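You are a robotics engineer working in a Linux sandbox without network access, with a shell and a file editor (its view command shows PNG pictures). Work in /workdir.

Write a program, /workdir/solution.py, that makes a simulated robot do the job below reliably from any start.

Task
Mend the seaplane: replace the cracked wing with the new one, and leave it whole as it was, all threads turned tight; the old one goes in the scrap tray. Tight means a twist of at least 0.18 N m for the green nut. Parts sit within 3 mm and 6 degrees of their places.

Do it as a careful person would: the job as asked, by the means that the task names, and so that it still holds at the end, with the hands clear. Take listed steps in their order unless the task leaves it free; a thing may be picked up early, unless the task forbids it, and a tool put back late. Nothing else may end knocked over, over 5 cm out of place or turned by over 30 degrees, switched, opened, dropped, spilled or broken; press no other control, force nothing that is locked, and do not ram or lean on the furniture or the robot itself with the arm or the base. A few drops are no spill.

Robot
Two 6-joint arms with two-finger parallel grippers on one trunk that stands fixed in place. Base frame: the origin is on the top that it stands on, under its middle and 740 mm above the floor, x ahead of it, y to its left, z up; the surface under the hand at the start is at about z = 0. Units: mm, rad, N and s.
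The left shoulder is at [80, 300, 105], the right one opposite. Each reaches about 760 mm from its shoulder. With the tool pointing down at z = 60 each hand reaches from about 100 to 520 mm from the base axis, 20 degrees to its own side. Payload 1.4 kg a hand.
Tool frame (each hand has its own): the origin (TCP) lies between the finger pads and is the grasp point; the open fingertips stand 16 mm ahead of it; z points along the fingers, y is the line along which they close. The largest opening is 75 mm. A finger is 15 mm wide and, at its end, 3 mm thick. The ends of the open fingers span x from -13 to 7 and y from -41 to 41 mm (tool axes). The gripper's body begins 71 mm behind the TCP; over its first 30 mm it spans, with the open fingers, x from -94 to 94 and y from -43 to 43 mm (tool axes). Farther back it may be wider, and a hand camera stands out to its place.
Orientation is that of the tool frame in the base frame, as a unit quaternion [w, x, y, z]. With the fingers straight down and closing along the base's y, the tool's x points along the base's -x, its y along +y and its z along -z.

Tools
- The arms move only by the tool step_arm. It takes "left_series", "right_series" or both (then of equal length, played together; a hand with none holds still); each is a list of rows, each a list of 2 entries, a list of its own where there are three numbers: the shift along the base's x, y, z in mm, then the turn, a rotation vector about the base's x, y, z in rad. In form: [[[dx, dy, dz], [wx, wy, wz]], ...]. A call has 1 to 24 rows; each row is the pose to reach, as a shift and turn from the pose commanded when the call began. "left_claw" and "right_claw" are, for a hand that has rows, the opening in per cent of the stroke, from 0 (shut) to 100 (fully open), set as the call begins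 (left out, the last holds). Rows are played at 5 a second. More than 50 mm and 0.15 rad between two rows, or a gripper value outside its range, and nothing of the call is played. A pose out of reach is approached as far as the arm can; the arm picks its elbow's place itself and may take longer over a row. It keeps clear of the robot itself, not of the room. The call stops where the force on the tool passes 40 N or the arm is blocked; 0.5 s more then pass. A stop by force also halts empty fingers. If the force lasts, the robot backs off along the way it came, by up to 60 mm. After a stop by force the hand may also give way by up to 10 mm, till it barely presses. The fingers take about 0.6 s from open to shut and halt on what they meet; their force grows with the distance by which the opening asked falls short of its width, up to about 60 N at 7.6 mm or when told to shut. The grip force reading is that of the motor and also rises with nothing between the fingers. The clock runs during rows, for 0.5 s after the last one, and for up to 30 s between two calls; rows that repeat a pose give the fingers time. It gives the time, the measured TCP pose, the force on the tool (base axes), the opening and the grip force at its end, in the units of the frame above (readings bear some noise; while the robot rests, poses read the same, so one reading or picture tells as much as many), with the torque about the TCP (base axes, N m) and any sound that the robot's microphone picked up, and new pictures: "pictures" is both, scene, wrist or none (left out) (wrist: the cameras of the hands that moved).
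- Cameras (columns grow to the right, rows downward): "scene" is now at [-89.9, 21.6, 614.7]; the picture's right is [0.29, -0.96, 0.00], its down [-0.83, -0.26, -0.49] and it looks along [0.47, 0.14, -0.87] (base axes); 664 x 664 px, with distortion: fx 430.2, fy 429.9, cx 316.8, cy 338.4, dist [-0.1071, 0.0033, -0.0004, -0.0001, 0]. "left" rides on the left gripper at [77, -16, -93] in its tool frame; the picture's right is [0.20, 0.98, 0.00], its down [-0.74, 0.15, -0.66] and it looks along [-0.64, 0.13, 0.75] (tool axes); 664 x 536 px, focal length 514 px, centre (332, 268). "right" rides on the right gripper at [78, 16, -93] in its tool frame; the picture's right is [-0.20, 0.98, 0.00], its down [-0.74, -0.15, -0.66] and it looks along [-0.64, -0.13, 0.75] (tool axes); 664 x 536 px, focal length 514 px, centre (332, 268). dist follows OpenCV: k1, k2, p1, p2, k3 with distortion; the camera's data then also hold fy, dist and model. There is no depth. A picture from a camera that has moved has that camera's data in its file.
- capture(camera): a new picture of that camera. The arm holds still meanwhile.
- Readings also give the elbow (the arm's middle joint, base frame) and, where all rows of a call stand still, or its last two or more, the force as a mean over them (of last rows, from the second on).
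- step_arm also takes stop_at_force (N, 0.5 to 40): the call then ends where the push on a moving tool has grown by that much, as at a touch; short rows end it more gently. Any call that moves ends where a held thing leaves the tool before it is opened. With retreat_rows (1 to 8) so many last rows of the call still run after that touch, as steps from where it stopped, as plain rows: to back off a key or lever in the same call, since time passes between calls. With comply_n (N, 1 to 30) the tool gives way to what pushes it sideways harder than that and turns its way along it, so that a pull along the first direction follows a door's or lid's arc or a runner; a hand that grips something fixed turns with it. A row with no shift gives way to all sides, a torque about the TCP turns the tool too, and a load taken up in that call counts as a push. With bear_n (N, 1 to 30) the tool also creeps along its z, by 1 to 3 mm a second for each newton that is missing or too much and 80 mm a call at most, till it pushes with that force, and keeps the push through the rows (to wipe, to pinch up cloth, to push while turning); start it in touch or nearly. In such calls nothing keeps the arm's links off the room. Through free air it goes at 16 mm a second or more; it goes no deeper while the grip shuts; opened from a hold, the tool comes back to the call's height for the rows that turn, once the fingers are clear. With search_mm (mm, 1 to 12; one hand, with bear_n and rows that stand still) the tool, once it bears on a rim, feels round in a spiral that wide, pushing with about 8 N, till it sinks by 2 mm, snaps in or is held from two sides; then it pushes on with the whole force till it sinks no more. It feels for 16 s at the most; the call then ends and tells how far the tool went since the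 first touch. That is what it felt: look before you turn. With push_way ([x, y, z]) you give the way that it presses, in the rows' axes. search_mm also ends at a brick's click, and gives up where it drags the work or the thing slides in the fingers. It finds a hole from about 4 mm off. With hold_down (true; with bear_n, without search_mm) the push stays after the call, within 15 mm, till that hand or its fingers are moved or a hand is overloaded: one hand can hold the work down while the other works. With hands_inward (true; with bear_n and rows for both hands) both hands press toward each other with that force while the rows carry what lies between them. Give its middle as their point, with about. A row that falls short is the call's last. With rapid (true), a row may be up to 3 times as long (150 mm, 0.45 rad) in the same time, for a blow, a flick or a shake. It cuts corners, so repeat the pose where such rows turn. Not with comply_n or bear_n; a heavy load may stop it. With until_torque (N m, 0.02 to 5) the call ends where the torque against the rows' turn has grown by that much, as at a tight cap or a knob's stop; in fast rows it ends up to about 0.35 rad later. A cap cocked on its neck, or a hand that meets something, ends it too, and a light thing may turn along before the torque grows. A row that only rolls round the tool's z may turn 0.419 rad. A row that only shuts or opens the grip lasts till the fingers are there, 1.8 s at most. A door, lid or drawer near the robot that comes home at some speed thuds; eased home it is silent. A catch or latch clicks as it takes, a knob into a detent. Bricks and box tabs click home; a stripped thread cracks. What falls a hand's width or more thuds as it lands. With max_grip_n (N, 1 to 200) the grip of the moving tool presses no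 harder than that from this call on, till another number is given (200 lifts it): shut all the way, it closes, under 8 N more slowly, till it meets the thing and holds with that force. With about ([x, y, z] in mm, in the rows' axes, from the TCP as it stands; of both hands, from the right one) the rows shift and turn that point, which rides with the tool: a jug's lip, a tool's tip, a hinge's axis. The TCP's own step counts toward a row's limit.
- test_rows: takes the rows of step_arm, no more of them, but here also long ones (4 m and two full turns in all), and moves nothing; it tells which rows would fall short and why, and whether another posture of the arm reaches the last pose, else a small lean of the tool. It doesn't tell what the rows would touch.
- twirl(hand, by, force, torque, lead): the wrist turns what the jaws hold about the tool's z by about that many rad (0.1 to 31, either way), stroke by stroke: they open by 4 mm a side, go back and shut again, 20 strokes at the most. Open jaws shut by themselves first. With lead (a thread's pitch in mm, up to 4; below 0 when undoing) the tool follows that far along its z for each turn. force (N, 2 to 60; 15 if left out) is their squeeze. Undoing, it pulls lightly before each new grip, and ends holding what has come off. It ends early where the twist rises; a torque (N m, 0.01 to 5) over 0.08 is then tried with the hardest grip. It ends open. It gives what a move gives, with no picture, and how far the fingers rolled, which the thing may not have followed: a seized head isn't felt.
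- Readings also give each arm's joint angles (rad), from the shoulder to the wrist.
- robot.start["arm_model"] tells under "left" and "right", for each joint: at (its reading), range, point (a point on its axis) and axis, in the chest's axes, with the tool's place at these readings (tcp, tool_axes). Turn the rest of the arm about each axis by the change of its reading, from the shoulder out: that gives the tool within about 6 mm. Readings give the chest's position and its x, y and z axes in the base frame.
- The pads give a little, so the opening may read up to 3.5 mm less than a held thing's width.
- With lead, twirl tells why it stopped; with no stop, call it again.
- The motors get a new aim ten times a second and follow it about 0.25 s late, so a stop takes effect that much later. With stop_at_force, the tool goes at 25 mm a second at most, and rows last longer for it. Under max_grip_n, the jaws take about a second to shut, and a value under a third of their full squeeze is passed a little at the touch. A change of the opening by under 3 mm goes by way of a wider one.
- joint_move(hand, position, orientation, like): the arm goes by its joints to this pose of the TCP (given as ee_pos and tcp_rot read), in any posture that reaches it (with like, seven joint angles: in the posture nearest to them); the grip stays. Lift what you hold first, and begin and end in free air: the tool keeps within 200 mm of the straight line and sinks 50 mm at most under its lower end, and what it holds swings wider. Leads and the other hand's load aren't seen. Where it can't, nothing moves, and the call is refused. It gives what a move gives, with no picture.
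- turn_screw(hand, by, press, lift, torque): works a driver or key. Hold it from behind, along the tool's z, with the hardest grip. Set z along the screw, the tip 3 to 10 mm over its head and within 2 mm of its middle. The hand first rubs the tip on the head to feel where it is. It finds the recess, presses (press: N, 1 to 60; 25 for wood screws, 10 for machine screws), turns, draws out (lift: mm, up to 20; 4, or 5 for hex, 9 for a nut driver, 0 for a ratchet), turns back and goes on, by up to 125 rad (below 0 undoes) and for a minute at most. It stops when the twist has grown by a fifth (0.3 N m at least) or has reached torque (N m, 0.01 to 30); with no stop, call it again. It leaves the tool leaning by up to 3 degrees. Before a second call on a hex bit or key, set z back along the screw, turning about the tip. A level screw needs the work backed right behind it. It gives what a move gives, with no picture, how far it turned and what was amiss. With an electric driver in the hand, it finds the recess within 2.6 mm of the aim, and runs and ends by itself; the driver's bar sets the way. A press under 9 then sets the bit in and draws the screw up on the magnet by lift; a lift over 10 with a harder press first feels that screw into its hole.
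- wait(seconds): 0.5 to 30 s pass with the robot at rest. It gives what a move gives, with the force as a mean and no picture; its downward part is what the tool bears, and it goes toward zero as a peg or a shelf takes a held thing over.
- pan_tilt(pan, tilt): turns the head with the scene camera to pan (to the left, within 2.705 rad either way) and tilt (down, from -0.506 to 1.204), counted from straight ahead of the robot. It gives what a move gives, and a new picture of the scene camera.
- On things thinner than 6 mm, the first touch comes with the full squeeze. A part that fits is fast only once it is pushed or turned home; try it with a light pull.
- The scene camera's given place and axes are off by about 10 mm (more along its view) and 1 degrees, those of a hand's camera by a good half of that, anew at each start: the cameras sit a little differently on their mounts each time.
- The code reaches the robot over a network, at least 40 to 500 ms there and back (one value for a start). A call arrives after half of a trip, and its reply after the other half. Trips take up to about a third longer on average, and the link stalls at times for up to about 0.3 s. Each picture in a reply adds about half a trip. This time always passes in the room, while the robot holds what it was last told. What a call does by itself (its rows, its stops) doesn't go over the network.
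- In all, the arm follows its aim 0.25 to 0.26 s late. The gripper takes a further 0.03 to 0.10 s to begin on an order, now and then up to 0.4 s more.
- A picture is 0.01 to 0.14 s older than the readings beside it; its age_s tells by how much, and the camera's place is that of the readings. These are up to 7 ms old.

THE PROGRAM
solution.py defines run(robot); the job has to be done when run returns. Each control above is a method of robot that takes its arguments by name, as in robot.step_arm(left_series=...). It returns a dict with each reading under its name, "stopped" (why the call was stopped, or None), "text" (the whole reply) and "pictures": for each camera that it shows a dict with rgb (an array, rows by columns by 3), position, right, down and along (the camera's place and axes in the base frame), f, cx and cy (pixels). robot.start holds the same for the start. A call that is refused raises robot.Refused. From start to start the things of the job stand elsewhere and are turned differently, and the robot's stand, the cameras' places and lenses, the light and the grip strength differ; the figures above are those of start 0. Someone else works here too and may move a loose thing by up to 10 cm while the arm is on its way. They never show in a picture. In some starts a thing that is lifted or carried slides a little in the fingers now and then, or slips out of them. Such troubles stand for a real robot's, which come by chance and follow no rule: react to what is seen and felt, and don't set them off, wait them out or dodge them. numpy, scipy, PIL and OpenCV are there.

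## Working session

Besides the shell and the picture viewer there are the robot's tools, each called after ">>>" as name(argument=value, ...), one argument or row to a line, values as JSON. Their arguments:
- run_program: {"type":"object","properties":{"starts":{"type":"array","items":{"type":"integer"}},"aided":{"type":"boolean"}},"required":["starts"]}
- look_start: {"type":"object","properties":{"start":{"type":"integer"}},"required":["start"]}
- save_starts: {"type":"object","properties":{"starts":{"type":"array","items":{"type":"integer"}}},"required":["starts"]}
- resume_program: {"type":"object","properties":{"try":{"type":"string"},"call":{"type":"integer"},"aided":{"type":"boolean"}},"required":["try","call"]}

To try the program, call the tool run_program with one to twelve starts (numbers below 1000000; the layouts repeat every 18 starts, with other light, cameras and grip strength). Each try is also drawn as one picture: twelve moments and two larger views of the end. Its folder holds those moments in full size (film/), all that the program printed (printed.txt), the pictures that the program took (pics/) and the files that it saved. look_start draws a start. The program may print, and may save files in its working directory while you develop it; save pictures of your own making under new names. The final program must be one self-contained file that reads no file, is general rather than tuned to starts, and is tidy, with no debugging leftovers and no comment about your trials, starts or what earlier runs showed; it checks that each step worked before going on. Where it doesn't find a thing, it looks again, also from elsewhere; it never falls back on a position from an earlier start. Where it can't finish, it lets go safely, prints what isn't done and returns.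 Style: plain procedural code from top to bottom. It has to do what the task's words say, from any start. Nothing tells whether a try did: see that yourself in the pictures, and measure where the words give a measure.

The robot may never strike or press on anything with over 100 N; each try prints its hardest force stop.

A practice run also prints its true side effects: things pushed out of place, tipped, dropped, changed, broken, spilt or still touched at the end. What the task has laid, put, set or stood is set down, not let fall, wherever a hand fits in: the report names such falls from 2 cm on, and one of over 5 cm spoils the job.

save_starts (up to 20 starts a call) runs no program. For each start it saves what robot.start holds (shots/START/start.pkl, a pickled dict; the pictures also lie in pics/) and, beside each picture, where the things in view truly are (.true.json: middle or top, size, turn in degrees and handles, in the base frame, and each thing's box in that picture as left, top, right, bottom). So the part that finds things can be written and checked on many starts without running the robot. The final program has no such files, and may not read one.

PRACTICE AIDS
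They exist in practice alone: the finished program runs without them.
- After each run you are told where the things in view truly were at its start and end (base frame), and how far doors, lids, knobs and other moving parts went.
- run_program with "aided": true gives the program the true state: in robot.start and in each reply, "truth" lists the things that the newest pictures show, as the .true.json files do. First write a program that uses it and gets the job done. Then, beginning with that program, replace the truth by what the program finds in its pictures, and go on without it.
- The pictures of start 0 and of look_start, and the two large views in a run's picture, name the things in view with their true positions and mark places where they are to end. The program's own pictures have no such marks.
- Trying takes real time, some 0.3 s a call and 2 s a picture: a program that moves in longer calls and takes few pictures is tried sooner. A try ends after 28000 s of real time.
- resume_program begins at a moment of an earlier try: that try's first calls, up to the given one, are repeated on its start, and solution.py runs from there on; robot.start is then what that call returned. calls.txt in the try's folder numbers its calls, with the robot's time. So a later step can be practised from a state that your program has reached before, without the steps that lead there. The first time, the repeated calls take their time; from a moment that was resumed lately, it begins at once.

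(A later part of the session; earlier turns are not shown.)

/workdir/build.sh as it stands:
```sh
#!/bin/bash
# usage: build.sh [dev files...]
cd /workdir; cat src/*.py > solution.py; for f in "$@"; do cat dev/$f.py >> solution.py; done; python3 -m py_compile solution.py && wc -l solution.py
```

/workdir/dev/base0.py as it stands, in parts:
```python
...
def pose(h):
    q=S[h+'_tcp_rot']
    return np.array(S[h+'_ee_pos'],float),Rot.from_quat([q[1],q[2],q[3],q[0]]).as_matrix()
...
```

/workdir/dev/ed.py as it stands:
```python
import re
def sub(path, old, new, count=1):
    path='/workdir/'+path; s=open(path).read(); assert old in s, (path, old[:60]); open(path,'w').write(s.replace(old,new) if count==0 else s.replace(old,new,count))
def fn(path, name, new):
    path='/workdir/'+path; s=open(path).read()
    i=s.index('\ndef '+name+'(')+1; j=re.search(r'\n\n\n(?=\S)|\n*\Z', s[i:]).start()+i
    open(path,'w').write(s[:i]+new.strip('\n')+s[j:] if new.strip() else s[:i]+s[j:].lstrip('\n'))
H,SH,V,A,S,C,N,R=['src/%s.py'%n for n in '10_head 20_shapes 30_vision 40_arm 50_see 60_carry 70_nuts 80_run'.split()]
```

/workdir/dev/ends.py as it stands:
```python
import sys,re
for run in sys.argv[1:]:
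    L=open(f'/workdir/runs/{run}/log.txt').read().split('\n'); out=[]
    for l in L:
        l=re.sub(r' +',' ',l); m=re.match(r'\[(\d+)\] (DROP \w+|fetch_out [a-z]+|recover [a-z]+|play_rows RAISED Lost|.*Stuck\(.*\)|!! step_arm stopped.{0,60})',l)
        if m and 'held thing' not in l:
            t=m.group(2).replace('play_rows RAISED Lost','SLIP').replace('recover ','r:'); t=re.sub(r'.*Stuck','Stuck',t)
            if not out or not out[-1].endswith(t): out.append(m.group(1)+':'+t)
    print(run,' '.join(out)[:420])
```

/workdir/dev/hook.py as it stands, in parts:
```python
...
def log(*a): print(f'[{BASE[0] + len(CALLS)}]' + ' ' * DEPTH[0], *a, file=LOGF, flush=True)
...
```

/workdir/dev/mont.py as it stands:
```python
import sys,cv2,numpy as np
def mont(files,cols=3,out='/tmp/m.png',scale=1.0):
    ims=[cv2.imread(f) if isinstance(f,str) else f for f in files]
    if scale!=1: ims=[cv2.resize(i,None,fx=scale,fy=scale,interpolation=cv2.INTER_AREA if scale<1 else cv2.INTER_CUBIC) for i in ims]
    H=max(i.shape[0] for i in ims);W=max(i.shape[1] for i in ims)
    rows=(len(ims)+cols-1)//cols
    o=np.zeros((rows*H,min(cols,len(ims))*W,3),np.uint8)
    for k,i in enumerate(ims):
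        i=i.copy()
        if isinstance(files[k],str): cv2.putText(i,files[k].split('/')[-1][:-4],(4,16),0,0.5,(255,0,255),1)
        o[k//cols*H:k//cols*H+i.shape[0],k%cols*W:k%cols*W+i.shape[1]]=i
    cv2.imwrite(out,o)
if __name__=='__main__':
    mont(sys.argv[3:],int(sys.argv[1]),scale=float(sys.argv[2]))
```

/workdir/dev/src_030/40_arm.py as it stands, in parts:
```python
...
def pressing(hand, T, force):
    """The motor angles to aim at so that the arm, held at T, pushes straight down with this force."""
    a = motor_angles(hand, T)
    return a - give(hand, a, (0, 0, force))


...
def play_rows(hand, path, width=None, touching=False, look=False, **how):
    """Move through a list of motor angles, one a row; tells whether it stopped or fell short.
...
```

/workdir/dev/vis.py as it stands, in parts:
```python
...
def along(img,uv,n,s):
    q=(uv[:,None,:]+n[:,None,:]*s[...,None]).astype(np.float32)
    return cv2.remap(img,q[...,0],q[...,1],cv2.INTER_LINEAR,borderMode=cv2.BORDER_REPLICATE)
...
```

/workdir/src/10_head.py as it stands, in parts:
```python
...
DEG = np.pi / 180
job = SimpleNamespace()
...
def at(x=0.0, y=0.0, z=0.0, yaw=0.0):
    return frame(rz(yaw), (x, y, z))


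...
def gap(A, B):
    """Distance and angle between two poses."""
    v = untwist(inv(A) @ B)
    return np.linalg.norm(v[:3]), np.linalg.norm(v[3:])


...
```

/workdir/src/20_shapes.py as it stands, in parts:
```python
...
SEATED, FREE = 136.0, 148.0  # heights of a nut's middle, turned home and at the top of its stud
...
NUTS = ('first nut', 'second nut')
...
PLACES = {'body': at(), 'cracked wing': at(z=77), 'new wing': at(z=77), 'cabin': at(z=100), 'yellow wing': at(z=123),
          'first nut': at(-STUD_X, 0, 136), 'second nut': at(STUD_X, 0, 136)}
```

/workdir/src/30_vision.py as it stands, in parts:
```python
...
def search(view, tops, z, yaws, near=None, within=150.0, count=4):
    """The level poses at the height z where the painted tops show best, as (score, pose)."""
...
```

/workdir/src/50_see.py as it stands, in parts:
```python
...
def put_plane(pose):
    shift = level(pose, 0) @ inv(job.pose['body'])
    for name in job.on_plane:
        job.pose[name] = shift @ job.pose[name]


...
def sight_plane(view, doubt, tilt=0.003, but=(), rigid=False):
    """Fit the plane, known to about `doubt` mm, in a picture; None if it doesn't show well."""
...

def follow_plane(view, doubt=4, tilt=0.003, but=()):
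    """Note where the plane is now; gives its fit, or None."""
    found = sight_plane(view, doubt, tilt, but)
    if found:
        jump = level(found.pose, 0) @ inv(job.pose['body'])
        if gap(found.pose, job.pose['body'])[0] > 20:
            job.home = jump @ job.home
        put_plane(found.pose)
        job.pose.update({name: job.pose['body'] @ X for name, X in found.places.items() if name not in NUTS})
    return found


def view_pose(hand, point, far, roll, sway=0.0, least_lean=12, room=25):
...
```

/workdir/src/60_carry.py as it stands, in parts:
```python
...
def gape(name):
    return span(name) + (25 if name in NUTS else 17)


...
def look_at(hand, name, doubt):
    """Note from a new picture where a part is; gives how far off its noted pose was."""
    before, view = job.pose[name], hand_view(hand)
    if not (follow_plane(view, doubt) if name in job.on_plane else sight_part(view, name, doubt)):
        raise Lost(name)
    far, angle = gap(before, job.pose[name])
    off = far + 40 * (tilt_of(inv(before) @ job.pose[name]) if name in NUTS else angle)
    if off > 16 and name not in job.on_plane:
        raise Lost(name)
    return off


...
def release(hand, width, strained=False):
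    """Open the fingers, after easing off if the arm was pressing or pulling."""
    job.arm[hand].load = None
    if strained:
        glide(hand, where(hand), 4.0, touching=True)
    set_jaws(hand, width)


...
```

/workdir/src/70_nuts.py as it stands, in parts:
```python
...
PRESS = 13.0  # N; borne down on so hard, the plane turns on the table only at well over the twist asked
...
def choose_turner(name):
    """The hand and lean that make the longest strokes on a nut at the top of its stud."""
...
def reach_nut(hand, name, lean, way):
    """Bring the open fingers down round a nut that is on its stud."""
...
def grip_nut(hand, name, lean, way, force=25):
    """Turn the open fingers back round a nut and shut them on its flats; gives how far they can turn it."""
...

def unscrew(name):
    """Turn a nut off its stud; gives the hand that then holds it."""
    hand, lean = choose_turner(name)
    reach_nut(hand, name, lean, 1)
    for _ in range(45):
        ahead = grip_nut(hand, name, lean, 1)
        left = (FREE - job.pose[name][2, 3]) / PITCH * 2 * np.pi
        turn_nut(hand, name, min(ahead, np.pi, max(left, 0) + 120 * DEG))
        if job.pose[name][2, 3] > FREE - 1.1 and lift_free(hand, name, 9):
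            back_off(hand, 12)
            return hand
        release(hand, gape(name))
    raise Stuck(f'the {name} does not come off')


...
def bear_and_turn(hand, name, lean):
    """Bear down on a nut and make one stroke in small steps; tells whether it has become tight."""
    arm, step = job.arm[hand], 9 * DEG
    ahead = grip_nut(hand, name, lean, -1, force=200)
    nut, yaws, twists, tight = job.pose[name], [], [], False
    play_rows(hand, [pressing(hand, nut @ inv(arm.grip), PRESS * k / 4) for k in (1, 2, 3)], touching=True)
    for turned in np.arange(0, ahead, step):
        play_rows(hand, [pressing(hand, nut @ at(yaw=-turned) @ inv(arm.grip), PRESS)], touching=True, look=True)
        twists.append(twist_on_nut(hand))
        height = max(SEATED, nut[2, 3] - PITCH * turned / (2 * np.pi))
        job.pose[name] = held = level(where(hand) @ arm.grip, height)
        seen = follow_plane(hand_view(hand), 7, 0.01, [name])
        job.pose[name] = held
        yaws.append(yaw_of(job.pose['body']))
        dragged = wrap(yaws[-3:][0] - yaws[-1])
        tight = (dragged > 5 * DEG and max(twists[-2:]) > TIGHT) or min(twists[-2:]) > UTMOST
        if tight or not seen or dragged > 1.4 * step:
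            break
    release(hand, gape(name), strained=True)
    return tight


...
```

```bash
cd /workdir && cat > dev/t35.py <<'EOF'
import glob,re,ast,numpy as np
for f in sorted(glob.glob('/workdir/runs/032*/log.txt')):
    rows={}
    for l in open(f):
        m=re.search(r'AGAIN (\w+) nut (\d+) twist (\S+) (\[.*?\]|None) (\[.*\]|None)',l)
        if m:
            b=ast.literal_eval(m.group(4))[0]; n=ast.literal_eval(m.group(5))
            rel=[int((x[3]-b[3]+180)%360-180) for x in n]
            rows.setdefault(m.group(1),[]).append(f"{m.group(3)[1:] if m.group(3)[0]=='0' else m.group(3)}@{b[3]}{rel}".replace(' ',''))
    for k,v in rows.items(): print(f.split('/')[-2][4:],k,' '.join(v))
EOF
python3 dev/t35.py; python3 dev/ends.py $(cd runs; ls -d 032_*); grep -h heard runs/032*/log.txt | sed 's/.*heard//' | sort | uniq -c
```

```text
start111 first -0.07@-81[-35,7] .12@-82[-34,8] .52@-83[-35,8] .63@-85[-35,8] .40@-88[-35,8] .51@-91[-35,8] .46@-93[-36,8] .67@-95[-37,7] .49@-98[-37,7] .42@-102[-36,8] .71@-104[-37,8]
start111 second .05@-104[-37,8] .42@-104[-37,8] .46@-106[-37,8] .44@-108[-37,7] .53@-111[-37,7] .50@-113[-37,7] .64@-115[-37,6] .44@-119[-37,6] .54@-122[-37,6] .56@-124[-37,6] .45@-127[-37,6]
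start114 first .06@-99[95,81] .24@-99[94,81] .41@-101[94,81] .38@-104[95,82] .49@-106[94,81] .43@-110[94,81] .70@-112[94,82] .44@-115[93,81] .51@-118[93,81] .40@-121[93,81] .50@-123[93,81]
start114 second .04@-123[93,81] .41@-123[93,81] .40@-125[93,81] .38@-128[93,80] .56@-129[93,79] .45@-132[93,79] .49@-135[93,79] .49@-137[92,78] .40@-140[93,78] .56@-143[93,78] .38@-145[92,77]
start129 first -0.08@-93[-43,10] .31@-93[-43,10] .46@-94[-44,9] .47@-97[-44,9] .50@-100[-44,9] .50@-103[-43,10] .62@-105[-44,9] .64@-108[-44,10] .66@-111[-45,9] .52@-113[-45,9] .42@-116[-45,9]
start129 second .04@-116[-45,9] .25@-116[-46,9] .26@-118[-45,8] .62@-120[-45,8] .38@-123[-45,7] .63@-126[-45,8] .73@-128[-45,7] .46@-131[-45,7] .54@-133[-46,6] .45@-136[-45,6] .41@-139[-45,6]
start131 first .02@-120[104,161] .25@-121[104,161] .52@-123[104,161] .46@-126[104,161] .43@-128[103,161] .40@-130[103,160] .57@-133[103,160] .39@-136[103,161] .53@-138[102,160] .52@-141[102,160] .52@-144[102,161]
start131 second .06@-144[102,161] .44@-144[102,161] .49@-145[103,160] .57@-146[102,158] .47@-148[102,157] .43@-150[102,156] .43@-153[102,156] .40@-156[102,156] .46@-159[102,156] .45@-161[102,155] .44@-164[102,155]
start133 first -0.03@-76[53,108] .31@-76[53,108] .48@-78[53,108] .56@-80[53,108] .37@-83[53,108] .57@-86[53,108] .55@-88[52,108] .58@-91[52,108] .40@-95[53,109] .51@-97[52,108] .53@-100[52,108]
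start133 second -0.07@-100[52,108] .32@-100[52,108] .43@-101[51,107] .48@-104[52,108] .49@-106[51,107] .50@-109[51,107] .50@-112[52,107] .44@-115[52,107] .33@-117[52,106] .41@-120[52,106] .54@-122[51,105]
start139 first .02@-104[-22,54] .22@-104[-22,54] .44@-106[-23,54] .48@-108[-23,53] .47@-111[-24,53] .52@-114[-23,54] .45@-117[-23,54] .50@-119[-24,53] .45@-122[-24,53] .40@-125[-24,54] .53@-128[-24,54]
start139 second .00@-127[-25,53] .47@-127[-25,53] .51@-129[-25,53] .59@-131[-24,53] .43@-133[-25,52] .48@-136[-24,52] .56@-138[-25,51] .54@-141[-24,51] .53@-144[-24,51] .56@-146[-24,51] .55@-149[-24,51]
032_start111 
032_start114 
032_start129 
032_start131 356:SLIP 356:r:new
032_start133 
032_start139 
```

```bash
cd /workdir && ./build.sh && python3 dev/unused.py && rm -rf dev/src_033 && cp -r src dev/src_033 && grep -n -i -E "truth|pickle|open\(|debug|trial|start [0-9]|earlier run" solution.py; md5sum solution.py
```

```text
2232 solution.py
unused []
undefined set()
triple blanks 0 section heads ['\n\n\n', '\n\n\n', '\n\n\n', '\n\n\n', '\n\n\n', '\n\n\n', '\n\n\n', '\n\n\n', '\n\n\n']
f40e0cde64e285a20e06c5a76f3cda90  solution.py
```

>>> run_program(
  starts=[200,201,202,203,204,205,206,207,208,209,210,211],
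)

```text
start 200: the program ran to its end; ended at 1445 s after 714 calls; force stops 0; side effects: none; picture: runs/033_start200/film.png
truly, at the start (base frame, mm): seaplane body middle [282.0, -35.0, 70.0], turned -117.0 degrees; new wing middle [251.0, 180.0, 19.0], turned 9.0 degrees; cabin block middle [253.0, -20.0, 100.0], turned -117.0 degrees; yellow wing middle [253.0, -20.0, 123.0], turned -117.0 degrees; green nut middle [268.0, 10.0, 136.0], turned -117.0 degrees; green nut middle [238.0, -49.0, 136.0], turned -117.0 degrees; cracked wing middle [253.0, -20.0, 77.0], turned -117.0 degrees; scrap top [355.0, -270.0, 4.0], turned -90.0 degrees; scrap tray middle [355.0, -270.0, 14.0], turned -90.0 degrees; wing rest middle [251.0, 180.0, 7.0], turned -81.0 degrees; seaplane leaflet middle [639.0, -60.0, 133.0], turned -89.0 degrees
truly, at the end (base frame, mm): seaplane body middle [275.0, -43.0, 70.0], turned -126.0 degrees; new wing middle [249.0, -24.0, 77.0], turned -127.0 degrees; cabin block middle [249.0, -23.0, 100.0], turned -127.0 degrees; yellow wing middle [248.0, -23.0, 123.0], turned -126.0 degrees; green nut middle [268.0, 3.0, 136.0], turned -39.0 degrees; green nut middle [229.0, -50.0, 136.0], turned 12.0 degrees; cracked wing middle [344.0, -271.0, 9.0], turned 177.0 degrees; scrap top [355.0, -270.0, 4.0], turned -90.0 degrees; scrap tray middle [355.0, -270.0, 14.0], turned -90.0 degrees; wing rest middle [251.0, 180.0, 7.0], turned -81.0 degrees
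The seaplane is mended: the new wing is on, both nuts are tight, the cracked wing is in the tray.

start 201: the program ran to its end; ended at 1533 s after 744 calls; force stops 0; side effects: none; picture: runs/033_start201/film.png
truly, at the start (base frame, mm): seaplane body middle [321.0, 38.0, 70.0], turned -79.0 degrees; new wing middle [380.0, 294.0, 19.0], turned 0.0 degrees; cabin block middle [289.0, 31.0, 100.0], turned -79.0 degrees; yellow wing middle [289.0, 31.0, 123.0], turned -79.0 degrees; green nut middle [282.0, 64.0, 136.0], turned -79.0 degrees; green nut middle [295.0, -1.0, 136.0], turned -79.0 degrees; cracked wing middle [289.0, 31.0, 77.0], turned -79.0 degrees; scrap top [355.0, -170.0, 4.0], turned -90.0 degrees; wing rest middle [380.0, 294.0, 7.0], turned -90.0 degrees; scrap tray middle [355.0, -170.0, 14.0], turned -90.0 degrees; seaplane leaflet middle [654.0, -31.0, 133.0], turned -88.0 degrees
truly, at the end (base frame, mm): seaplane body middle [320.0, 34.0, 70.0], turned -88.0 degrees; new wing middle [287.0, 32.0, 77.0], turned -88.0 degrees; cabin block middle [287.0, 32.0, 100.0], turned -88.0 degrees; yellow wing middle [287.0, 32.0, 123.0], turned -87.0 degrees; green nut middle [286.0, 65.0, 136.0], turned -127.0 degrees; green nut middle [288.0, -1.0, 136.0], turned 175.0 degrees; cracked wing middle [359.0, -171.0, 9.0], turned 180.0 degrees; scrap top [355.0, -170.0, 4.0], turned -90.0 degrees; wing rest middle [380.0, 294.0, 7.0], turned -90.0 degrees; scrap tray middle [355.0, -170.0, 14.0], turned -90.0 degrees
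The seaplane is mended: the new wing is on, both nuts are tight, the cracked wing is in the tray.

start 202: the program ran to its end; ended at 1461 s after 690 calls; force stops 0; side effects: none; picture: runs/033_start202/film.png
truly, at the start (base frame, mm): seaplane body middle [233.0, -64.0, 70.0], turned -126.0 degrees; new wing middle [189.0, 152.0, 19.0], turned 7.0 degrees; cabin block middle [206.0, -45.0, 100.0], turned -126.0 degrees; yellow wing middle [206.0, -45.0, 123.0], turned -126.0 degrees; green nut middle [226.0, -18.0, 136.0], turned -126.0 degrees; green nut middle [187.0, -71.0, 136.0], turned -126.0 degrees; cracked wing middle [206.0, -45.0, 77.0], turned -126.0 degrees; scrap top [305.0, -320.0, 4.0], turned -90.0 degrees; scrap tray middle [305.0, -320.0, 14.0], turned -90.0 degrees; wing rest middle [189.0, 152.0, 7.0], turned -83.0 degrees; seaplane leaflet middle [606.0, -68.0, 133.0], turned -89.0 degrees
truly, at the end (base frame, mm): seaplane body middle [273.0, -12.0, 70.0], turned -45.0 degrees; new wing middle [249.0, -35.0, 77.0], turned -46.0 degrees; cabin block middle [249.0, -35.0, 100.0], turned -46.0 degrees; yellow wing middle [249.0, -35.0, 123.0], turned -44.0 degrees; green nut middle [226.0, -12.0, 136.0], turned 49.0 degrees; green nut middle [272.0, -59.0, 136.0], turned 36.0 degrees; cracked wing middle [309.0, -324.0, 9.0], turned 179.0 degrees; scrap top [304.0, -327.0, 4.0], turned -90.0 degrees; scrap tray middle [304.0, -327.0, 14.0], turned -90.0 degrees; wing rest middle [189.0, 152.0, 7.0], turned -83.0 degrees
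The seaplane is mended: the new wing is on, both nuts are tight, the cracked wing is in the tray.

start 203: the program ran to its end; ended at 1495 s after 743 calls; force stops 0; side effects: none; picture: runs/033_start203/film.png
truly, at the start (base frame, mm): seaplane body middle [333.0, -14.0, 70.0], turned -112.0 degrees; new wing middle [229.0, 175.0, 19.0], turned 2.0 degrees; cabin block middle [302.0, -1.0, 100.0], turned -112.0 degrees; yellow wing middle [302.0, -1.0, 123.0], turned -112.0 degrees; green nut middle [315.0, 29.0, 136.0], turned -112.0 degrees; green nut middle [290.0, -32.0, 136.0], turned -112.0 degrees; cracked wing middle [302.0, -1.0, 77.0], turned -112.0 degrees; scrap top [355.0, -270.0, 4.0], turned -90.0 degrees; scrap tray middle [355.0, -270.0, 14.0], turned -90.0 degrees; wing rest middle [229.0, 175.0, 7.0], turned -88.0 degrees; seaplane leaflet middle [625.0, 29.0, 133.0], turned -88.0 degrees
truly, at the end (base frame, mm): seaplane body middle [335.0, -16.0, 70.0], turned -116.0 degrees; new wing middle [305.0, -1.0, 77.0], turned -116.0 degrees; cabin block middle [305.0, -1.0, 100.0], turned -116.0 degrees; yellow wing middle [305.0, -1.0, 123.0], turned -115.0 degrees; green nut middle [319.0, 29.0, 136.0], turned -134.0 degrees; green nut middle [291.0, -31.0, 136.0], turned 38.0 degrees; cracked wing middle [361.0, -269.0, 9.0], turned 180.0 degrees; scrap top [355.0, -270.0, 4.0], turned -90.0 degrees; scrap tray middle [355.0, -270.0, 14.0], turned -90.0 degrees; wing rest middle [229.0, 175.0, 7.0], turned -88.0 degrees
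The seaplane is mended: the new wing is on, both nuts are tight, the cracked wing is in the tray.

start 204: the program ran to its end; ended at 1452 s after 691 calls; force stops 0; side effects: none; picture: runs/033_start204/film.png
truly, at the start (base frame, mm): seaplane body middle [251.0, 22.0, 70.0], turned -93.0 degrees; new wing middle [248.0, 197.0, 19.0], turned -21.0 degrees; cabin block middle [217.0, 24.0, 100.0], turned -93.0 degrees; yellow wing middle [217.0, 24.0, 123.0], turned -93.0 degrees; green nut middle [219.0, 57.0, 136.0], turned -93.0 degrees; green nut middle [215.0, -9.0, 136.0], turned -93.0 degrees; cracked wing middle [217.0, 24.0, 77.0], turned -93.0 degrees; scrap top [355.0, -270.0, 4.0], turned -90.0 degrees; scrap tray middle [355.0, -270.0, 14.0], turned -90.0 degrees; wing rest middle [248.0, 197.0, 7.0], turned -111.0 degrees; seaplane leaflet middle [642.0, -26.0, 133.0], turned -89.0 degrees
truly, at the end (base frame, mm): seaplane body middle [246.0, 18.0, 70.0], turned -102.0 degrees; new wing middle [213.0, 26.0, 77.0], turned -103.0 degrees; cabin block middle [213.0, 26.0, 100.0], turned -103.0 degrees; yellow wing middle [213.0, 25.0, 123.0], turned -101.0 degrees; green nut middle [220.0, 57.0, 136.0], turned -15.0 degrees; green nut middle [206.0, -7.0, 136.0], turned -83.0 degrees; cracked wing middle [364.0, -267.0, 9.0], turned 179.0 degrees; scrap top [355.0, -270.0, 4.0], turned -90.0 degrees; scrap tray middle [355.0, -270.0, 14.0], turned -90.0 degrees; wing rest middle [248.0, 197.0, 7.0], turned -111.0 degrees
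The seaplane is mended: the new wing is on, both nuts are tight, the cracked wing is in the tray.

start 205: the program ran to its end; ended at 1480 s after 735 calls; force stops 0; side effects: none; picture: runs/033_start205/film.png
truly, at the start (base frame, mm): seaplane body middle [349.0, 31.0, 70.0], turned -63.0 degrees; new wing middle [294.0, 267.0, 19.0], turned -14.0 degrees; cabin block middle [319.0, 16.0, 100.0], turned -63.0 degrees; yellow wing middle [319.0, 16.0, 123.0], turned -63.0 degrees; green nut middle [304.0, 46.0, 136.0], turned -63.0 degrees; green nut middle [334.0, -13.0, 136.0], turned -63.0 degrees; cracked wing middle [319.0, 16.0, 77.0], turned -63.0 degrees; scrap top [355.0, -170.0, 4.0], turned -90.0 degrees; wing rest middle [294.0, 267.0, 7.0], turned -104.0 degrees; scrap tray middle [355.0, -170.0, 14.0], turned -90.0 degrees; seaplane leaflet middle [638.0, 88.0, 133.0], turned -89.0 degrees
truly, at the end (base frame, mm): seaplane body middle [344.0, 24.0, 70.0], turned -72.0 degrees; new wing middle [313.0, 13.0, 77.0], turned -72.0 degrees; cabin block middle [313.0, 14.0, 100.0], turned -72.0 degrees; yellow wing middle [313.0, 14.0, 123.0], turned -71.0 degrees; green nut middle [302.0, 45.0, 136.0], turned -15.0 degrees; green nut middle [323.0, -18.0, 136.0], turned 11.0 degrees; cracked wing middle [366.0, -172.0, 9.0], turned -1.0 degrees; scrap top [355.0, -171.0, 4.0], turned -90.0 degrees; wing rest middle [294.0, 267.0, 7.0], turned -104.0 degrees; scrap tray middle [355.0, -171.0, 14.0], turned -90.0 degrees
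The seaplane is mended: the new wing is on, both nuts are tight, the cracked wing is in the tray.

start 206: the program ran to its end; ended at 1369 s after 697 calls; force stops 0; side effects: none; picture: runs/033_start206/film.png
truly, at the start (base frame, mm): seaplane body middle [279.0, -62.0, 70.0], turned -116.0 degrees; new wing middle [223.0, 144.0, 19.0], turned 6.0 degrees; cabin block middle [249.0, -47.0, 100.0], turned -116.0 degrees; yellow wing middle [249.0, -47.0, 123.0], turned -116.0 degrees; green nut middle [264.0, -18.0, 136.0], turned -116.0 degrees; green nut middle [234.0, -77.0, 136.0], turned -116.0 degrees; cracked wing middle [249.0, -47.0, 77.0], turned -116.0 degrees; scrap top [355.0, -270.0, 4.0], turned -90.0 degrees; scrap tray middle [355.0, -270.0, 14.0], turned -90.0 degrees; wing rest middle [223.0, 144.0, 7.0], turned -84.0 degrees; seaplane leaflet middle [615.0, 67.0, 133.0], turned -82.0 degrees
truly, at the end (base frame, mm): seaplane body middle [272.0, -70.0, 70.0], turned -122.0 degrees; new wing middle [243.0, -52.0, 77.0], turned -122.0 degrees; cabin block middle [244.0, -51.0, 100.0], turned -122.0 degrees; yellow wing middle [244.0, -52.0, 123.0], turned -122.0 degrees; green nut middle [261.0, -24.0, 136.0], turned -20.0 degrees; green nut middle [226.0, -80.0, 136.0], turned 5.0 degrees; cracked wing middle [366.0, -270.0, 9.0], turned -177.0 degrees; scrap top [355.0, -270.0, 4.0], turned -90.0 degrees; scrap tray middle [355.0, -270.0, 14.0], turned -90.0 degrees; wing rest middle [223.0, 144.0, 7.0], turned -84.0 degrees
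The seaplane is mended: the new wing is on, both nuts are tight, the cracked wing is in the tray.

start 207: the program ran to its end; ended at 1564 s after 735 calls; force stops 0; side effects: none; picture: runs/033_start207/film.png
truly, at the start (base frame, mm): seaplane body middle [285.0, 0.0, 70.0], turned -76.0 degrees; new wing middle [325.0, 165.0, 19.0], turned 8.0 degrees; cabin block middle [253.0, -8.0, 100.0], turned -76.0 degrees; yellow wing middle [253.0, -8.0, 123.0], turned -76.0 degrees; green nut middle [245.0, 24.0, 136.0], turned -76.0 degrees; green nut middle [261.0, -40.0, 136.0], turned -76.0 degrees; cracked wing middle [253.0, -8.0, 77.0], turned -76.0 degrees; scrap top [355.0, -270.0, 4.0], turned -90.0 degrees; scrap tray middle [355.0, -270.0, 14.0], turned -90.0 degrees; wing rest middle [325.0, 165.0, 7.0], turned -82.0 degrees; seaplane leaflet middle [637.0, -55.0, 133.0], turned -90.0 degrees
truly, at the end (base frame, mm): seaplane body middle [284.0, -3.0, 70.0], turned -81.0 degrees; new wing middle [251.0, -8.0, 77.0], turned -81.0 degrees; cabin block middle [251.0, -8.0, 100.0], turned -82.0 degrees; yellow wing middle [251.0, -8.0, 123.0], turned -80.0 degrees; green nut middle [246.0, 24.0, 136.0], turned 20.0 degrees; green nut middle [256.0, -41.0, 136.0], turned -93.0 degrees; cracked wing middle [366.0, -271.0, 9.0], turned 0.0 degrees; scrap top [355.0, -270.0, 4.0], turned -90.0 degrees; scrap tray middle [355.0, -270.0, 14.0], turned -90.0 degrees; wing rest middle [325.0, 165.0, 7.0], turned -82.0 degrees
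The seaplane is mended: the new wing is on, both nuts are tight, the cracked wing is in the tray.

start 208: the program ran to its end; ended at 1830 s after 909 calls; force stops 0; side effects: none; picture: runs/033_start208/film.png
truly, at the start (base frame, mm): seaplane body middle [210.0, 30.0, 70.0], turned -93.0 degrees; new wing middle [326.0, 206.0, 19.0], turned -18.0 degrees; cabin block middle [177.0, 32.0, 100.0], turned -93.0 degrees; yellow wing middle [177.0, 32.0, 123.0], turned -93.0 degrees; green nut middle [179.0, 65.0, 136.0], turned -93.0 degrees; green nut middle [175.0, -1.0, 136.0], turned -93.0 degrees; cracked wing middle [177.0, 32.0, 77.0], turned -93.0 degrees; scrap top [355.0, -270.0, 4.0], turned -90.0 degrees; scrap tray middle [355.0, -270.0, 14.0], turned -90.0 degrees; wing rest middle [326.0, 206.0, 7.0], turned -108.0 degrees; seaplane leaflet middle [604.0, 52.0, 133.0], turned -95.0 degrees
truly, at the end (base frame, mm): seaplane body middle [200.0, 23.0, 70.0], turned -93.0 degrees; new wing middle [167.0, 26.0, 77.0], turned -94.0 degrees; cabin block middle [167.0, 26.0, 100.0], turned -94.0 degrees; yellow wing middle [167.0, 26.0, 123.0], turned -94.0 degrees; green nut middle [169.0, 58.0, 136.0], turned -136.0 degrees; green nut middle [165.0, -8.0, 136.0], turned 154.0 degrees; cracked wing middle [362.0, -275.0, 9.0], turned 178.0 degrees; scrap top [355.0, -278.0, 4.0], turned -90.0 degrees; scrap tray middle [355.0, -278.0, 14.0], turned -90.0 degrees; wing rest middle [325.0, 206.0, 7.0], turned -108.0 degrees
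The seaplane is mended: the new wing is on, both nuts are tight, the cracked wing is in the tray.

start 209: the program ran to its end; ended at 1587 s after 666 calls; force stops 0; side effects: none; picture: runs/033_start209/film.png
truly, at the start (base frame, mm): seaplane body middle [197.0, 64.0, 70.0], turned -93.0 degrees; new wing middle [376.0, 278.0, 19.0], turned -7.0 degrees; cabin block middle [164.0, 66.0, 100.0], turned -93.0 degrees; yellow wing middle [164.0, 66.0, 123.0], turned -93.0 degrees; green nut middle [166.0, 99.0, 136.0], turned -93.0 degrees; green nut middle [162.0, 33.0, 136.0], turned -93.0 degrees; cracked wing middle [164.0, 66.0, 77.0], turned -93.0 degrees; scrap top [355.0, -170.0, 4.0], turned -90.0 degrees; wing rest middle [376.0, 278.0, 7.0], turned -97.0 degrees; scrap tray middle [355.0, -170.0, 14.0], turned -90.0 degrees; seaplane leaflet middle [637.0, 100.0, 133.0], turned -92.0 degrees
truly, at the end (base frame, mm): seaplane body middle [204.0, 58.0, 70.0], turned -106.0 degrees; new wing middle [172.0, 67.0, 77.0], turned -106.0 degrees; cabin block middle [172.0, 67.0, 100.0], turned -106.0 degrees; yellow wing middle [172.0, 67.0, 123.0], turned -105.0 degrees; green nut middle [181.0, 99.0, 136.0], turned -31.0 degrees; green nut middle [163.0, 36.0, 136.0], turned -2.0 degrees; cracked wing middle [359.0, -170.0, 9.0], turned 179.0 degrees; scrap top [355.0, -170.0, 4.0], turned -90.0 degrees; wing rest middle [376.0, 278.0, 7.0], turned -97.0 degrees; scrap tray middle [355.0, -170.0, 14.0], turned -90.0 degrees
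The seaplane is mended: the new wing is on, both nuts are tight, the cracked wing is in the tray.

start 210: the program ran to its end; ended at 1414 s after 677 calls; force stops 0; side effects: none; picture: runs/033_start210/film.png
truly, at the start (base frame, mm): seaplane body middle [197.0, 22.0, 70.0], turned -103.0 degrees; new wing middle [300.0, 247.0, 19.0], turned 9.0 degrees; cabin block middle [165.0, 29.0, 100.0], turned -103.0 degrees; yellow wing middle [165.0, 29.0, 123.0], turned -103.0 degrees; green nut middle [172.0, 62.0, 136.0], turned -103.0 degrees; green nut middle [157.0, -3.0, 136.0], turned -103.0 degrees; cracked wing middle [165.0, 29.0, 77.0], turned -103.0 degrees; scrap top [305.0, -220.0, 4.0], turned -90.0 degrees; wing rest middle [300.0, 247.0, 7.0], turned -81.0 degrees; scrap tray middle [305.0, -220.0, 14.0], turned -90.0 degrees; seaplane leaflet middle [564.0, 129.0, 133.0], turned -88.0 degrees
truly, at the end (base frame, mm): seaplane body middle [206.0, 18.0, 70.0], turned -113.0 degrees; new wing middle [176.0, 31.0, 77.0], turned -114.0 degrees; cabin block middle [175.0, 31.0, 100.0], turned -114.0 degrees; yellow wing middle [175.0, 31.0, 123.0], turned -112.0 degrees; green nut middle [189.0, 62.0, 136.0], turned -22.0 degrees; green nut middle [163.0, 1.0, 136.0], turned 46.0 degrees; cracked wing middle [307.0, -225.0, 9.0], turned -179.0 degrees; scrap top [306.0, -227.0, 4.0], turned -90.0 degrees; wing rest middle [300.0, 247.0, 7.0], turned -81.0 degrees; scrap tray middle [306.0, -227.0, 14.0], turned -90.0 degrees; seaplane leaflet middle [564.0, 129.0, 133.0], turned -88.0 degrees
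The seaplane is mended: the new wing is on, both nuts are tight, the cracked wing is in the tray.

start 211: the program ran to its end; ended at 1422 s after 739 calls; force stops 0; side effects: none; picture: runs/033_start211/film.png
truly, at the start (base frame, mm): seaplane body middle [334.0, 79.0, 70.0], turned -95.0 degrees; new wing middle [271.0, 227.0, 19.0], turned 5.0 degrees; cabin block middle [301.0, 82.0, 100.0], turned -95.0 degrees; yellow wing middle [301.0, 82.0, 123.0], turned -95.0 degrees; green nut middle [304.0, 115.0, 136.0], turned -95.0 degrees; green nut middle [298.0, 50.0, 136.0], turned -95.0 degrees; cracked wing middle [301.0, 82.0, 77.0], turned -95.0 degrees; scrap top [355.0, -170.0, 4.0], turned -90.0 degrees; scrap tray middle [355.0, -170.0, 14.0], turned -90.0 degrees; wing rest middle [271.0, 227.0, 7.0], turned -85.0 degrees; seaplane leaflet middle [614.0, 165.0, 133.0], turned -98.0 degrees
truly, at the end (base frame, mm): seaplane body middle [335.0, 79.0, 70.0], turned -100.0 degrees; new wing middle [302.0, 85.0, 77.0], turned -101.0 degrees; cabin block middle [302.0, 85.0, 100.0], turned -101.0 degrees; yellow wing middle [302.0, 85.0, 123.0], turned -99.0 degrees; green nut middle [308.0, 118.0, 136.0], turned -122.0 degrees; green nut middle [297.0, 53.0, 136.0], turned -53.0 degrees; cracked wing middle [356.0, -172.0, 9.0], turned -179.0 degrees; scrap top [355.0, -170.0, 4.0], turned -90.0 degrees; wing rest middle [271.0, 227.0, 7.0], turned -85.0 degrees; scrap tray middle [355.0, -170.0, 14.0], turned -90.0 degrees; seaplane leaflet middle [614.0, 165.0, 133.0], turned -98.0 degrees
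The seaplane is mended: the new wing is on, both nuts are tight, the cracked wing is in the tray.
```

View /workdir/runs/033_start202/film.png

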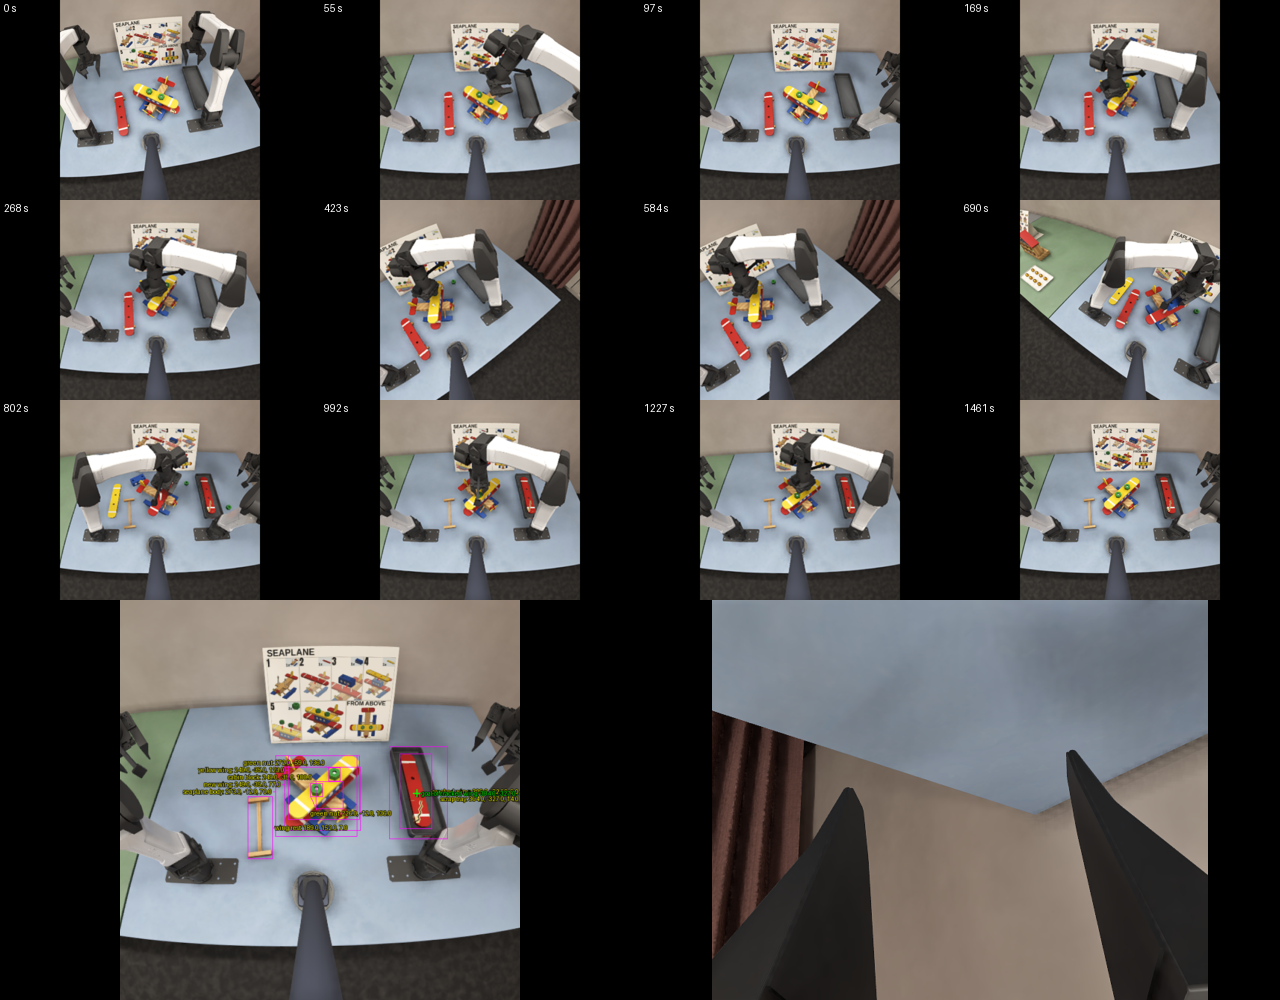

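```bash
cd /workdir/runs/033_start202 && ls | head; head -5 calls.txt | cut -c1-250; grep -n -i -E "stop|heard|left the" calls.txt | cut -c1-200 | head; ls pics | grep scene.png | tr '\n' ' '
```

```text
calls.txt
film
film.png
pics
printed.txt
solution.py
1 1.9 s step_arm
2 4.2 s step_arm
3 6.3 s step_arm
4 8.7 s step_arm
5 9.9 s pan_tilt
000_scene.png 006_scene.png 034_scene.png 035_scene.png 036_scene.png 037_scene.png 171_scene.png 304_scene.png 327_scene.png 348_scene.png 358_scene.png 380_scene.png 
```

```bash
cd /workdir/runs/033_start202 && sed -n 34,62p calls.txt | tr '\n' ';'; cd pics; F=$(ls | grep png | sort -n | awk -F_ '$1>=38 && $1<=62' | head -12); python3 /workdir/dev/mont.py 4 0.5 $F
```

```text
34 131.3 s step_arm;35 132.8 s step_arm;36 134.3 s step_arm;37 137.2 s step_arm;38 138.7 s step_arm;39 142.8 s step_arm;40 143.7 s step_arm;41 146.4 s step_arm;42 150.9 s step_arm;43 152.4 s step_arm;44 154.0 s step_arm;45 156.9 s step_arm;46 158.5 s step_arm;47 159.7 s step_arm;48 160.6 s step_arm;49 161.7 s step_arm;50 164.5 s step_arm;51 169.2 s step_arm;52 170.5 s step_arm;53 172.1 s step_arm;54 175.1 s step_arm;55 176.6 s step_arm;56 177.8 s step_arm;57 178.7 s step_arm;58 179.6 s step_arm;59 182.4 s step_arm;60 187.1 s step_arm;61 188.4 s step_arm;62 189.9 s step_arm;
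```

View /tmp/m.png

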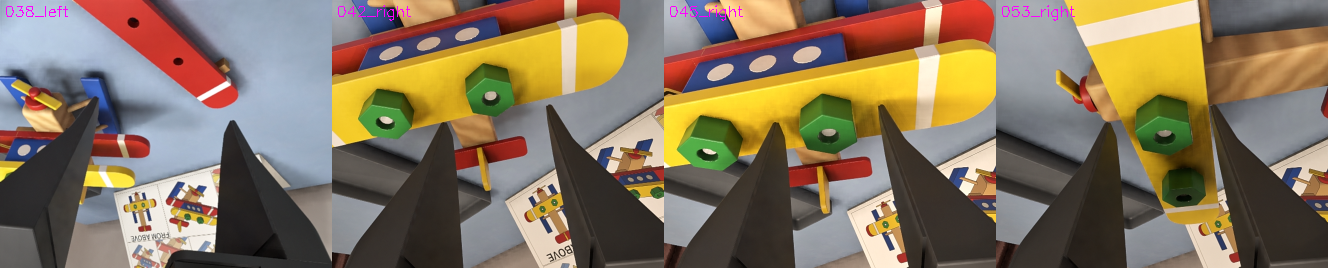

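```bash
cd /workdir && cat > dev/t36.py <<'EOF'
import glob,re
for f in sorted(glob.glob('/workdir/runs/02[5-9]*/log.txt')+glob.glob('/workdir/runs/03*/log.txt')):
    step=0; rows={1:[],2:[]}
    for l in open(f):
        m=re.search(r'===== (\d+)',l)
        if m: step=int(m.group(1))
        if step in rows and 'sight_on_studs = True' in l:
            m=re.search(r'drift \[(.*?)\]',l); rows[step].append(float(m.group(1).split()[3]))
    if rows[2]: print(f.split('/')[-2],'|'.join(' '.join(f'{v:.0f}' for v in rows[k][1:5]+rows[k][-1:]) for k in rows),end='   ;')
EOF
python3 dev/t36.py | tr ';' '\n' | paste - - | cut -c1-200
```

```text
025_start58 0 0 5 5 9|9 9 9 9 9   	025_start59 0 2 2 2 3|4 5 6 6 13   
025_start61 0 1 2 2 4|4 5 6 6 9   	025_start62 -0 2 2 2 3|3 4 5 5 7   
025_start66 -0 1 1 1 2|2 8 10 10 16   	025_start69 -0 0 1 1 3|3 4 3 3 2   
025_start70 0 2 3 3 5|5 5 5 6 6   	025_start71 -0 1 2 2 3|3 4 5 5 8   
025_start72 0 2 2 2 2|1 3 5 7 13   	025_start73 0 1 1 2 2|2 3 4 4 5   
025_start74 -0 1 1 1 2|2 3 3 3 3   	025_start75 -0 3 3 4 5|6 6 7 8 10   
026_start76 0 0 0 1 5|6 6 6 6 6   	026_start77 -0 2 2 2 4|4 5 6 6 12   
026_start78 -0 0 1 1 1|2 2 4 4 10   	026_start79 -0 1 2 2 3|3 5 8 8 14   
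026_start80 -0 1 0 0 1|1 3 3 4 4   	026_start81 -0 1 2 4 8|8 12 14 13 18   
026_start82 0 1 0 1 2|2 4 4 4 5   	026_start84 -0 1 2 2 2|2 5 9 10 11   
027_start83 -0 2 2 2 2|2 3 4 9 16   	027_start85 -0 1 1 1 3|3 4 5 5 8   
027_start86 0 1 1 2 2|2 3 4 4 10   	027_start87 -0 4 6 6 7|7 7 5 6 4   
027_start88 0 1 1 2 2|2 4 4 4 5   	027_start89 -0 1 1 1 2|3 9 10 11 16   
027_start90 0 0 0 0 -0|1 5 7 8 12   	027_start91 0 3 3 3 2|2 4 4 5 6   
028_start83 -0 1 1 2 2|3 5 8 9 18   	028_start86 0 2 2 3 2|2 2 3 5 10   
028_start88 -0 4 6 6 7|7 7 7 8 8   	028_start89 -0 2 1 2 3|4 8 9 10 15   
028_start92 -0 6 6 6 7|7 7 7 7 7   	028_start93 0 4 4 4 5|5 6 7 7 7   
028_start94 0 9 11 14 19|19 21 21 20 19   	028_start95 0 1 2 3 6|6 8 8 8 14   
028_start96 -0 2 2 1 2|3 4 4 5 12   	028_start97 -0 0 1 1 2|2 3 4 5 9   
029_start60 -0 1 2 2 2|3 3 4 4 10   	029_start86 0 1 1 1 2|4 5 8 8 22   
029_start88 0 1 0 1 2|3 3 4 4 5   	029_start89 -0 1 1 2 2|4 8 8 9 10   
029_start93 -0 3 4 4 4|5 6 6 7 9   	029_start96 -0 1 2 2 2|3 4 5 5 11   
029_start98 -0 2 2 2 2|2 2 2 2 4   	029_start99 -0 3 3 3 10|10 12 13 12 17   
030_start100 0 1 1 2 2|3 4 4 4 5   	030_start101 0 1 2 2 3|4 9 13 15 25   
030_start102 -0 0 1 1 3|3 6 6 6 17   	030_start104 0 0 0 1 1|3 3 4 4 7   
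030_start105 0 0 1 2 1|1 2 3 3 2   	030_start106 0 1 2 3 3|3 4 4 4 6   
030_start107 -0 1 2 1 2|2 4 6 6 9   	030_start109 0 1 2 2 1|2 3 3 4 3   
030_start110 -0 2 2 2 3|3 5 6 6 7   	030_start112 0 3 3 3 4|4 5 6 6 7   
030_start116 -0 4 4 4 5|6 8 7 7 11   	030_start117 -0 1 2 2 8|8 10 12 13 20   
031_start120 -0 1 2 3 3|4 9 10 14 21   	031_start121 -0 -0 0 1 2|2 5 5 7 10   
031_start123 -0 0 1 0 2|2 3 2 2 0   	031_start124 0 0 1 1 2|3 5 6 6 9   
031_start126 0 1 1 2 2|2 4 5 8 12   	031_start127 0 2 2 2 2|2 4 4 4 5   
031_start83 -0 1 2 2 1|2 7 8 8 15   	031_start86 0 3 3 3 1|1 3 3 3 8   
031_start94 0 2 3 3 3|3 5 4 6 9   	031_start99 -0 2 3 4 11|12 14 15 15 20   
032_start111 -0 0 1 2 4|4 6 6 6 8   	032_start114 -0 1 1 1 1|2 3 5 5 9   
032_start129 -0 2 2 2 4|5 9 9 9 11   	032_start131 0 0 1 2 5|6 7 7 8 14   
032_start133 -0 0 1 2 4|5 6 9 9 14   	032_start139 0 1 2 1 2|3 5 8 8 12   
```

```bash
cd /workdir && cat > /tmp/e.py <<'EOF'
exec(open('/workdir/dev/ed.py').read())
fn(S,'follow_plane','''
def follow_plane(view, doubt=4, tilt=0.003, but=()):
    """Note where the plane is now; gives its fit, or None. If someone has moved it, its home goes along."""
    found = sight_plane(view, doubt, tilt, but)
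    if found:
        before = job.pose['body']
        put_plane(found.pose)
        if min(gap(job.pose['body'] @ PLACES[nut], before @ PLACES[nut])[0] for nut in NUTS) > 20:
            job.home = job.pose['body'] @ inv(before) @ job.home
        job.pose.update({name: job.pose['body'] @ X for name, X in found.places.items() if name not in NUTS})
    return found
''')
sub(N,'''def unscrew(name):
    """Turn a nut off its stud; gives the hand that then holds it."""
    hand, lean = choose_turner(name)
    reach_nut(hand, name, lean, 1)
''','''def bear_down(hand, name, lean, way):
    """Grip a nut hard and press on it, so that the plane stands fast; gives how far the arm can turn it."""
    ahead = grip_nut(hand, name, lean, way, force=200)
    T = job.pose[name] @ inv(job.arm[hand].grip)
    play_rows(hand, [pressing(hand, T, PRESS * share) for share in (0.25, 0.5, 0.75)], touching=True)
    return ahead


def loosen(hand, name, lean):
    """Give a nut that may be tight its first, short stroke."""
    ahead = bear_down(hand, name, lean, 1)
    poses = [job.pose[name] @ at(yaw=turned) for turned in np.linspace(0, min(ahead, 60 * DEG), 13)]
    play_rows(hand, [pressing(hand, pose @ inv(job.arm[hand].grip), PRESS) for pose in poses], touching=True)
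    job.pose[name] = poses[-1]
    release(hand, gape(name), strained=True)


def unscrew(name):
    """Turn a nut off its stud; gives the hand that then holds it."""
    hand, lean = choose_turner(name)
    reach_nut(hand, name, lean, 1)
    if job.pose[name][2, 3] < SEATED + 1.5:
        loosen(hand, name, lean)
''')
sub(N,'''    ahead = grip_nut(hand, name, lean, -1, force=200)
    nut, yaws, twists, tight = job.pose[name], [], [], False
    play_rows(hand, [pressing(hand, nut @ inv(arm.grip), PRESS * k / 4) for k in (1, 2, 3)], touching=True)
''','''    ahead = bear_down(hand, name, lean, -1)
    nut, yaws, twists, tight = job.pose[name], [], [], False
''')
EOF
python3 /tmp/e.py; ./build.sh && python3 dev/unused.py; ./build.sh hook
```

```text
2250 solution.py
unused []
undefined set()
triple blanks 0 section heads ['\n\n\n', '\n\n\n', '\n\n\n', '\n\n\n', '\n\n\n', '\n\n\n', '\n\n\n', '\n\n\n', '\n\n\n']
2334 solution.py
```

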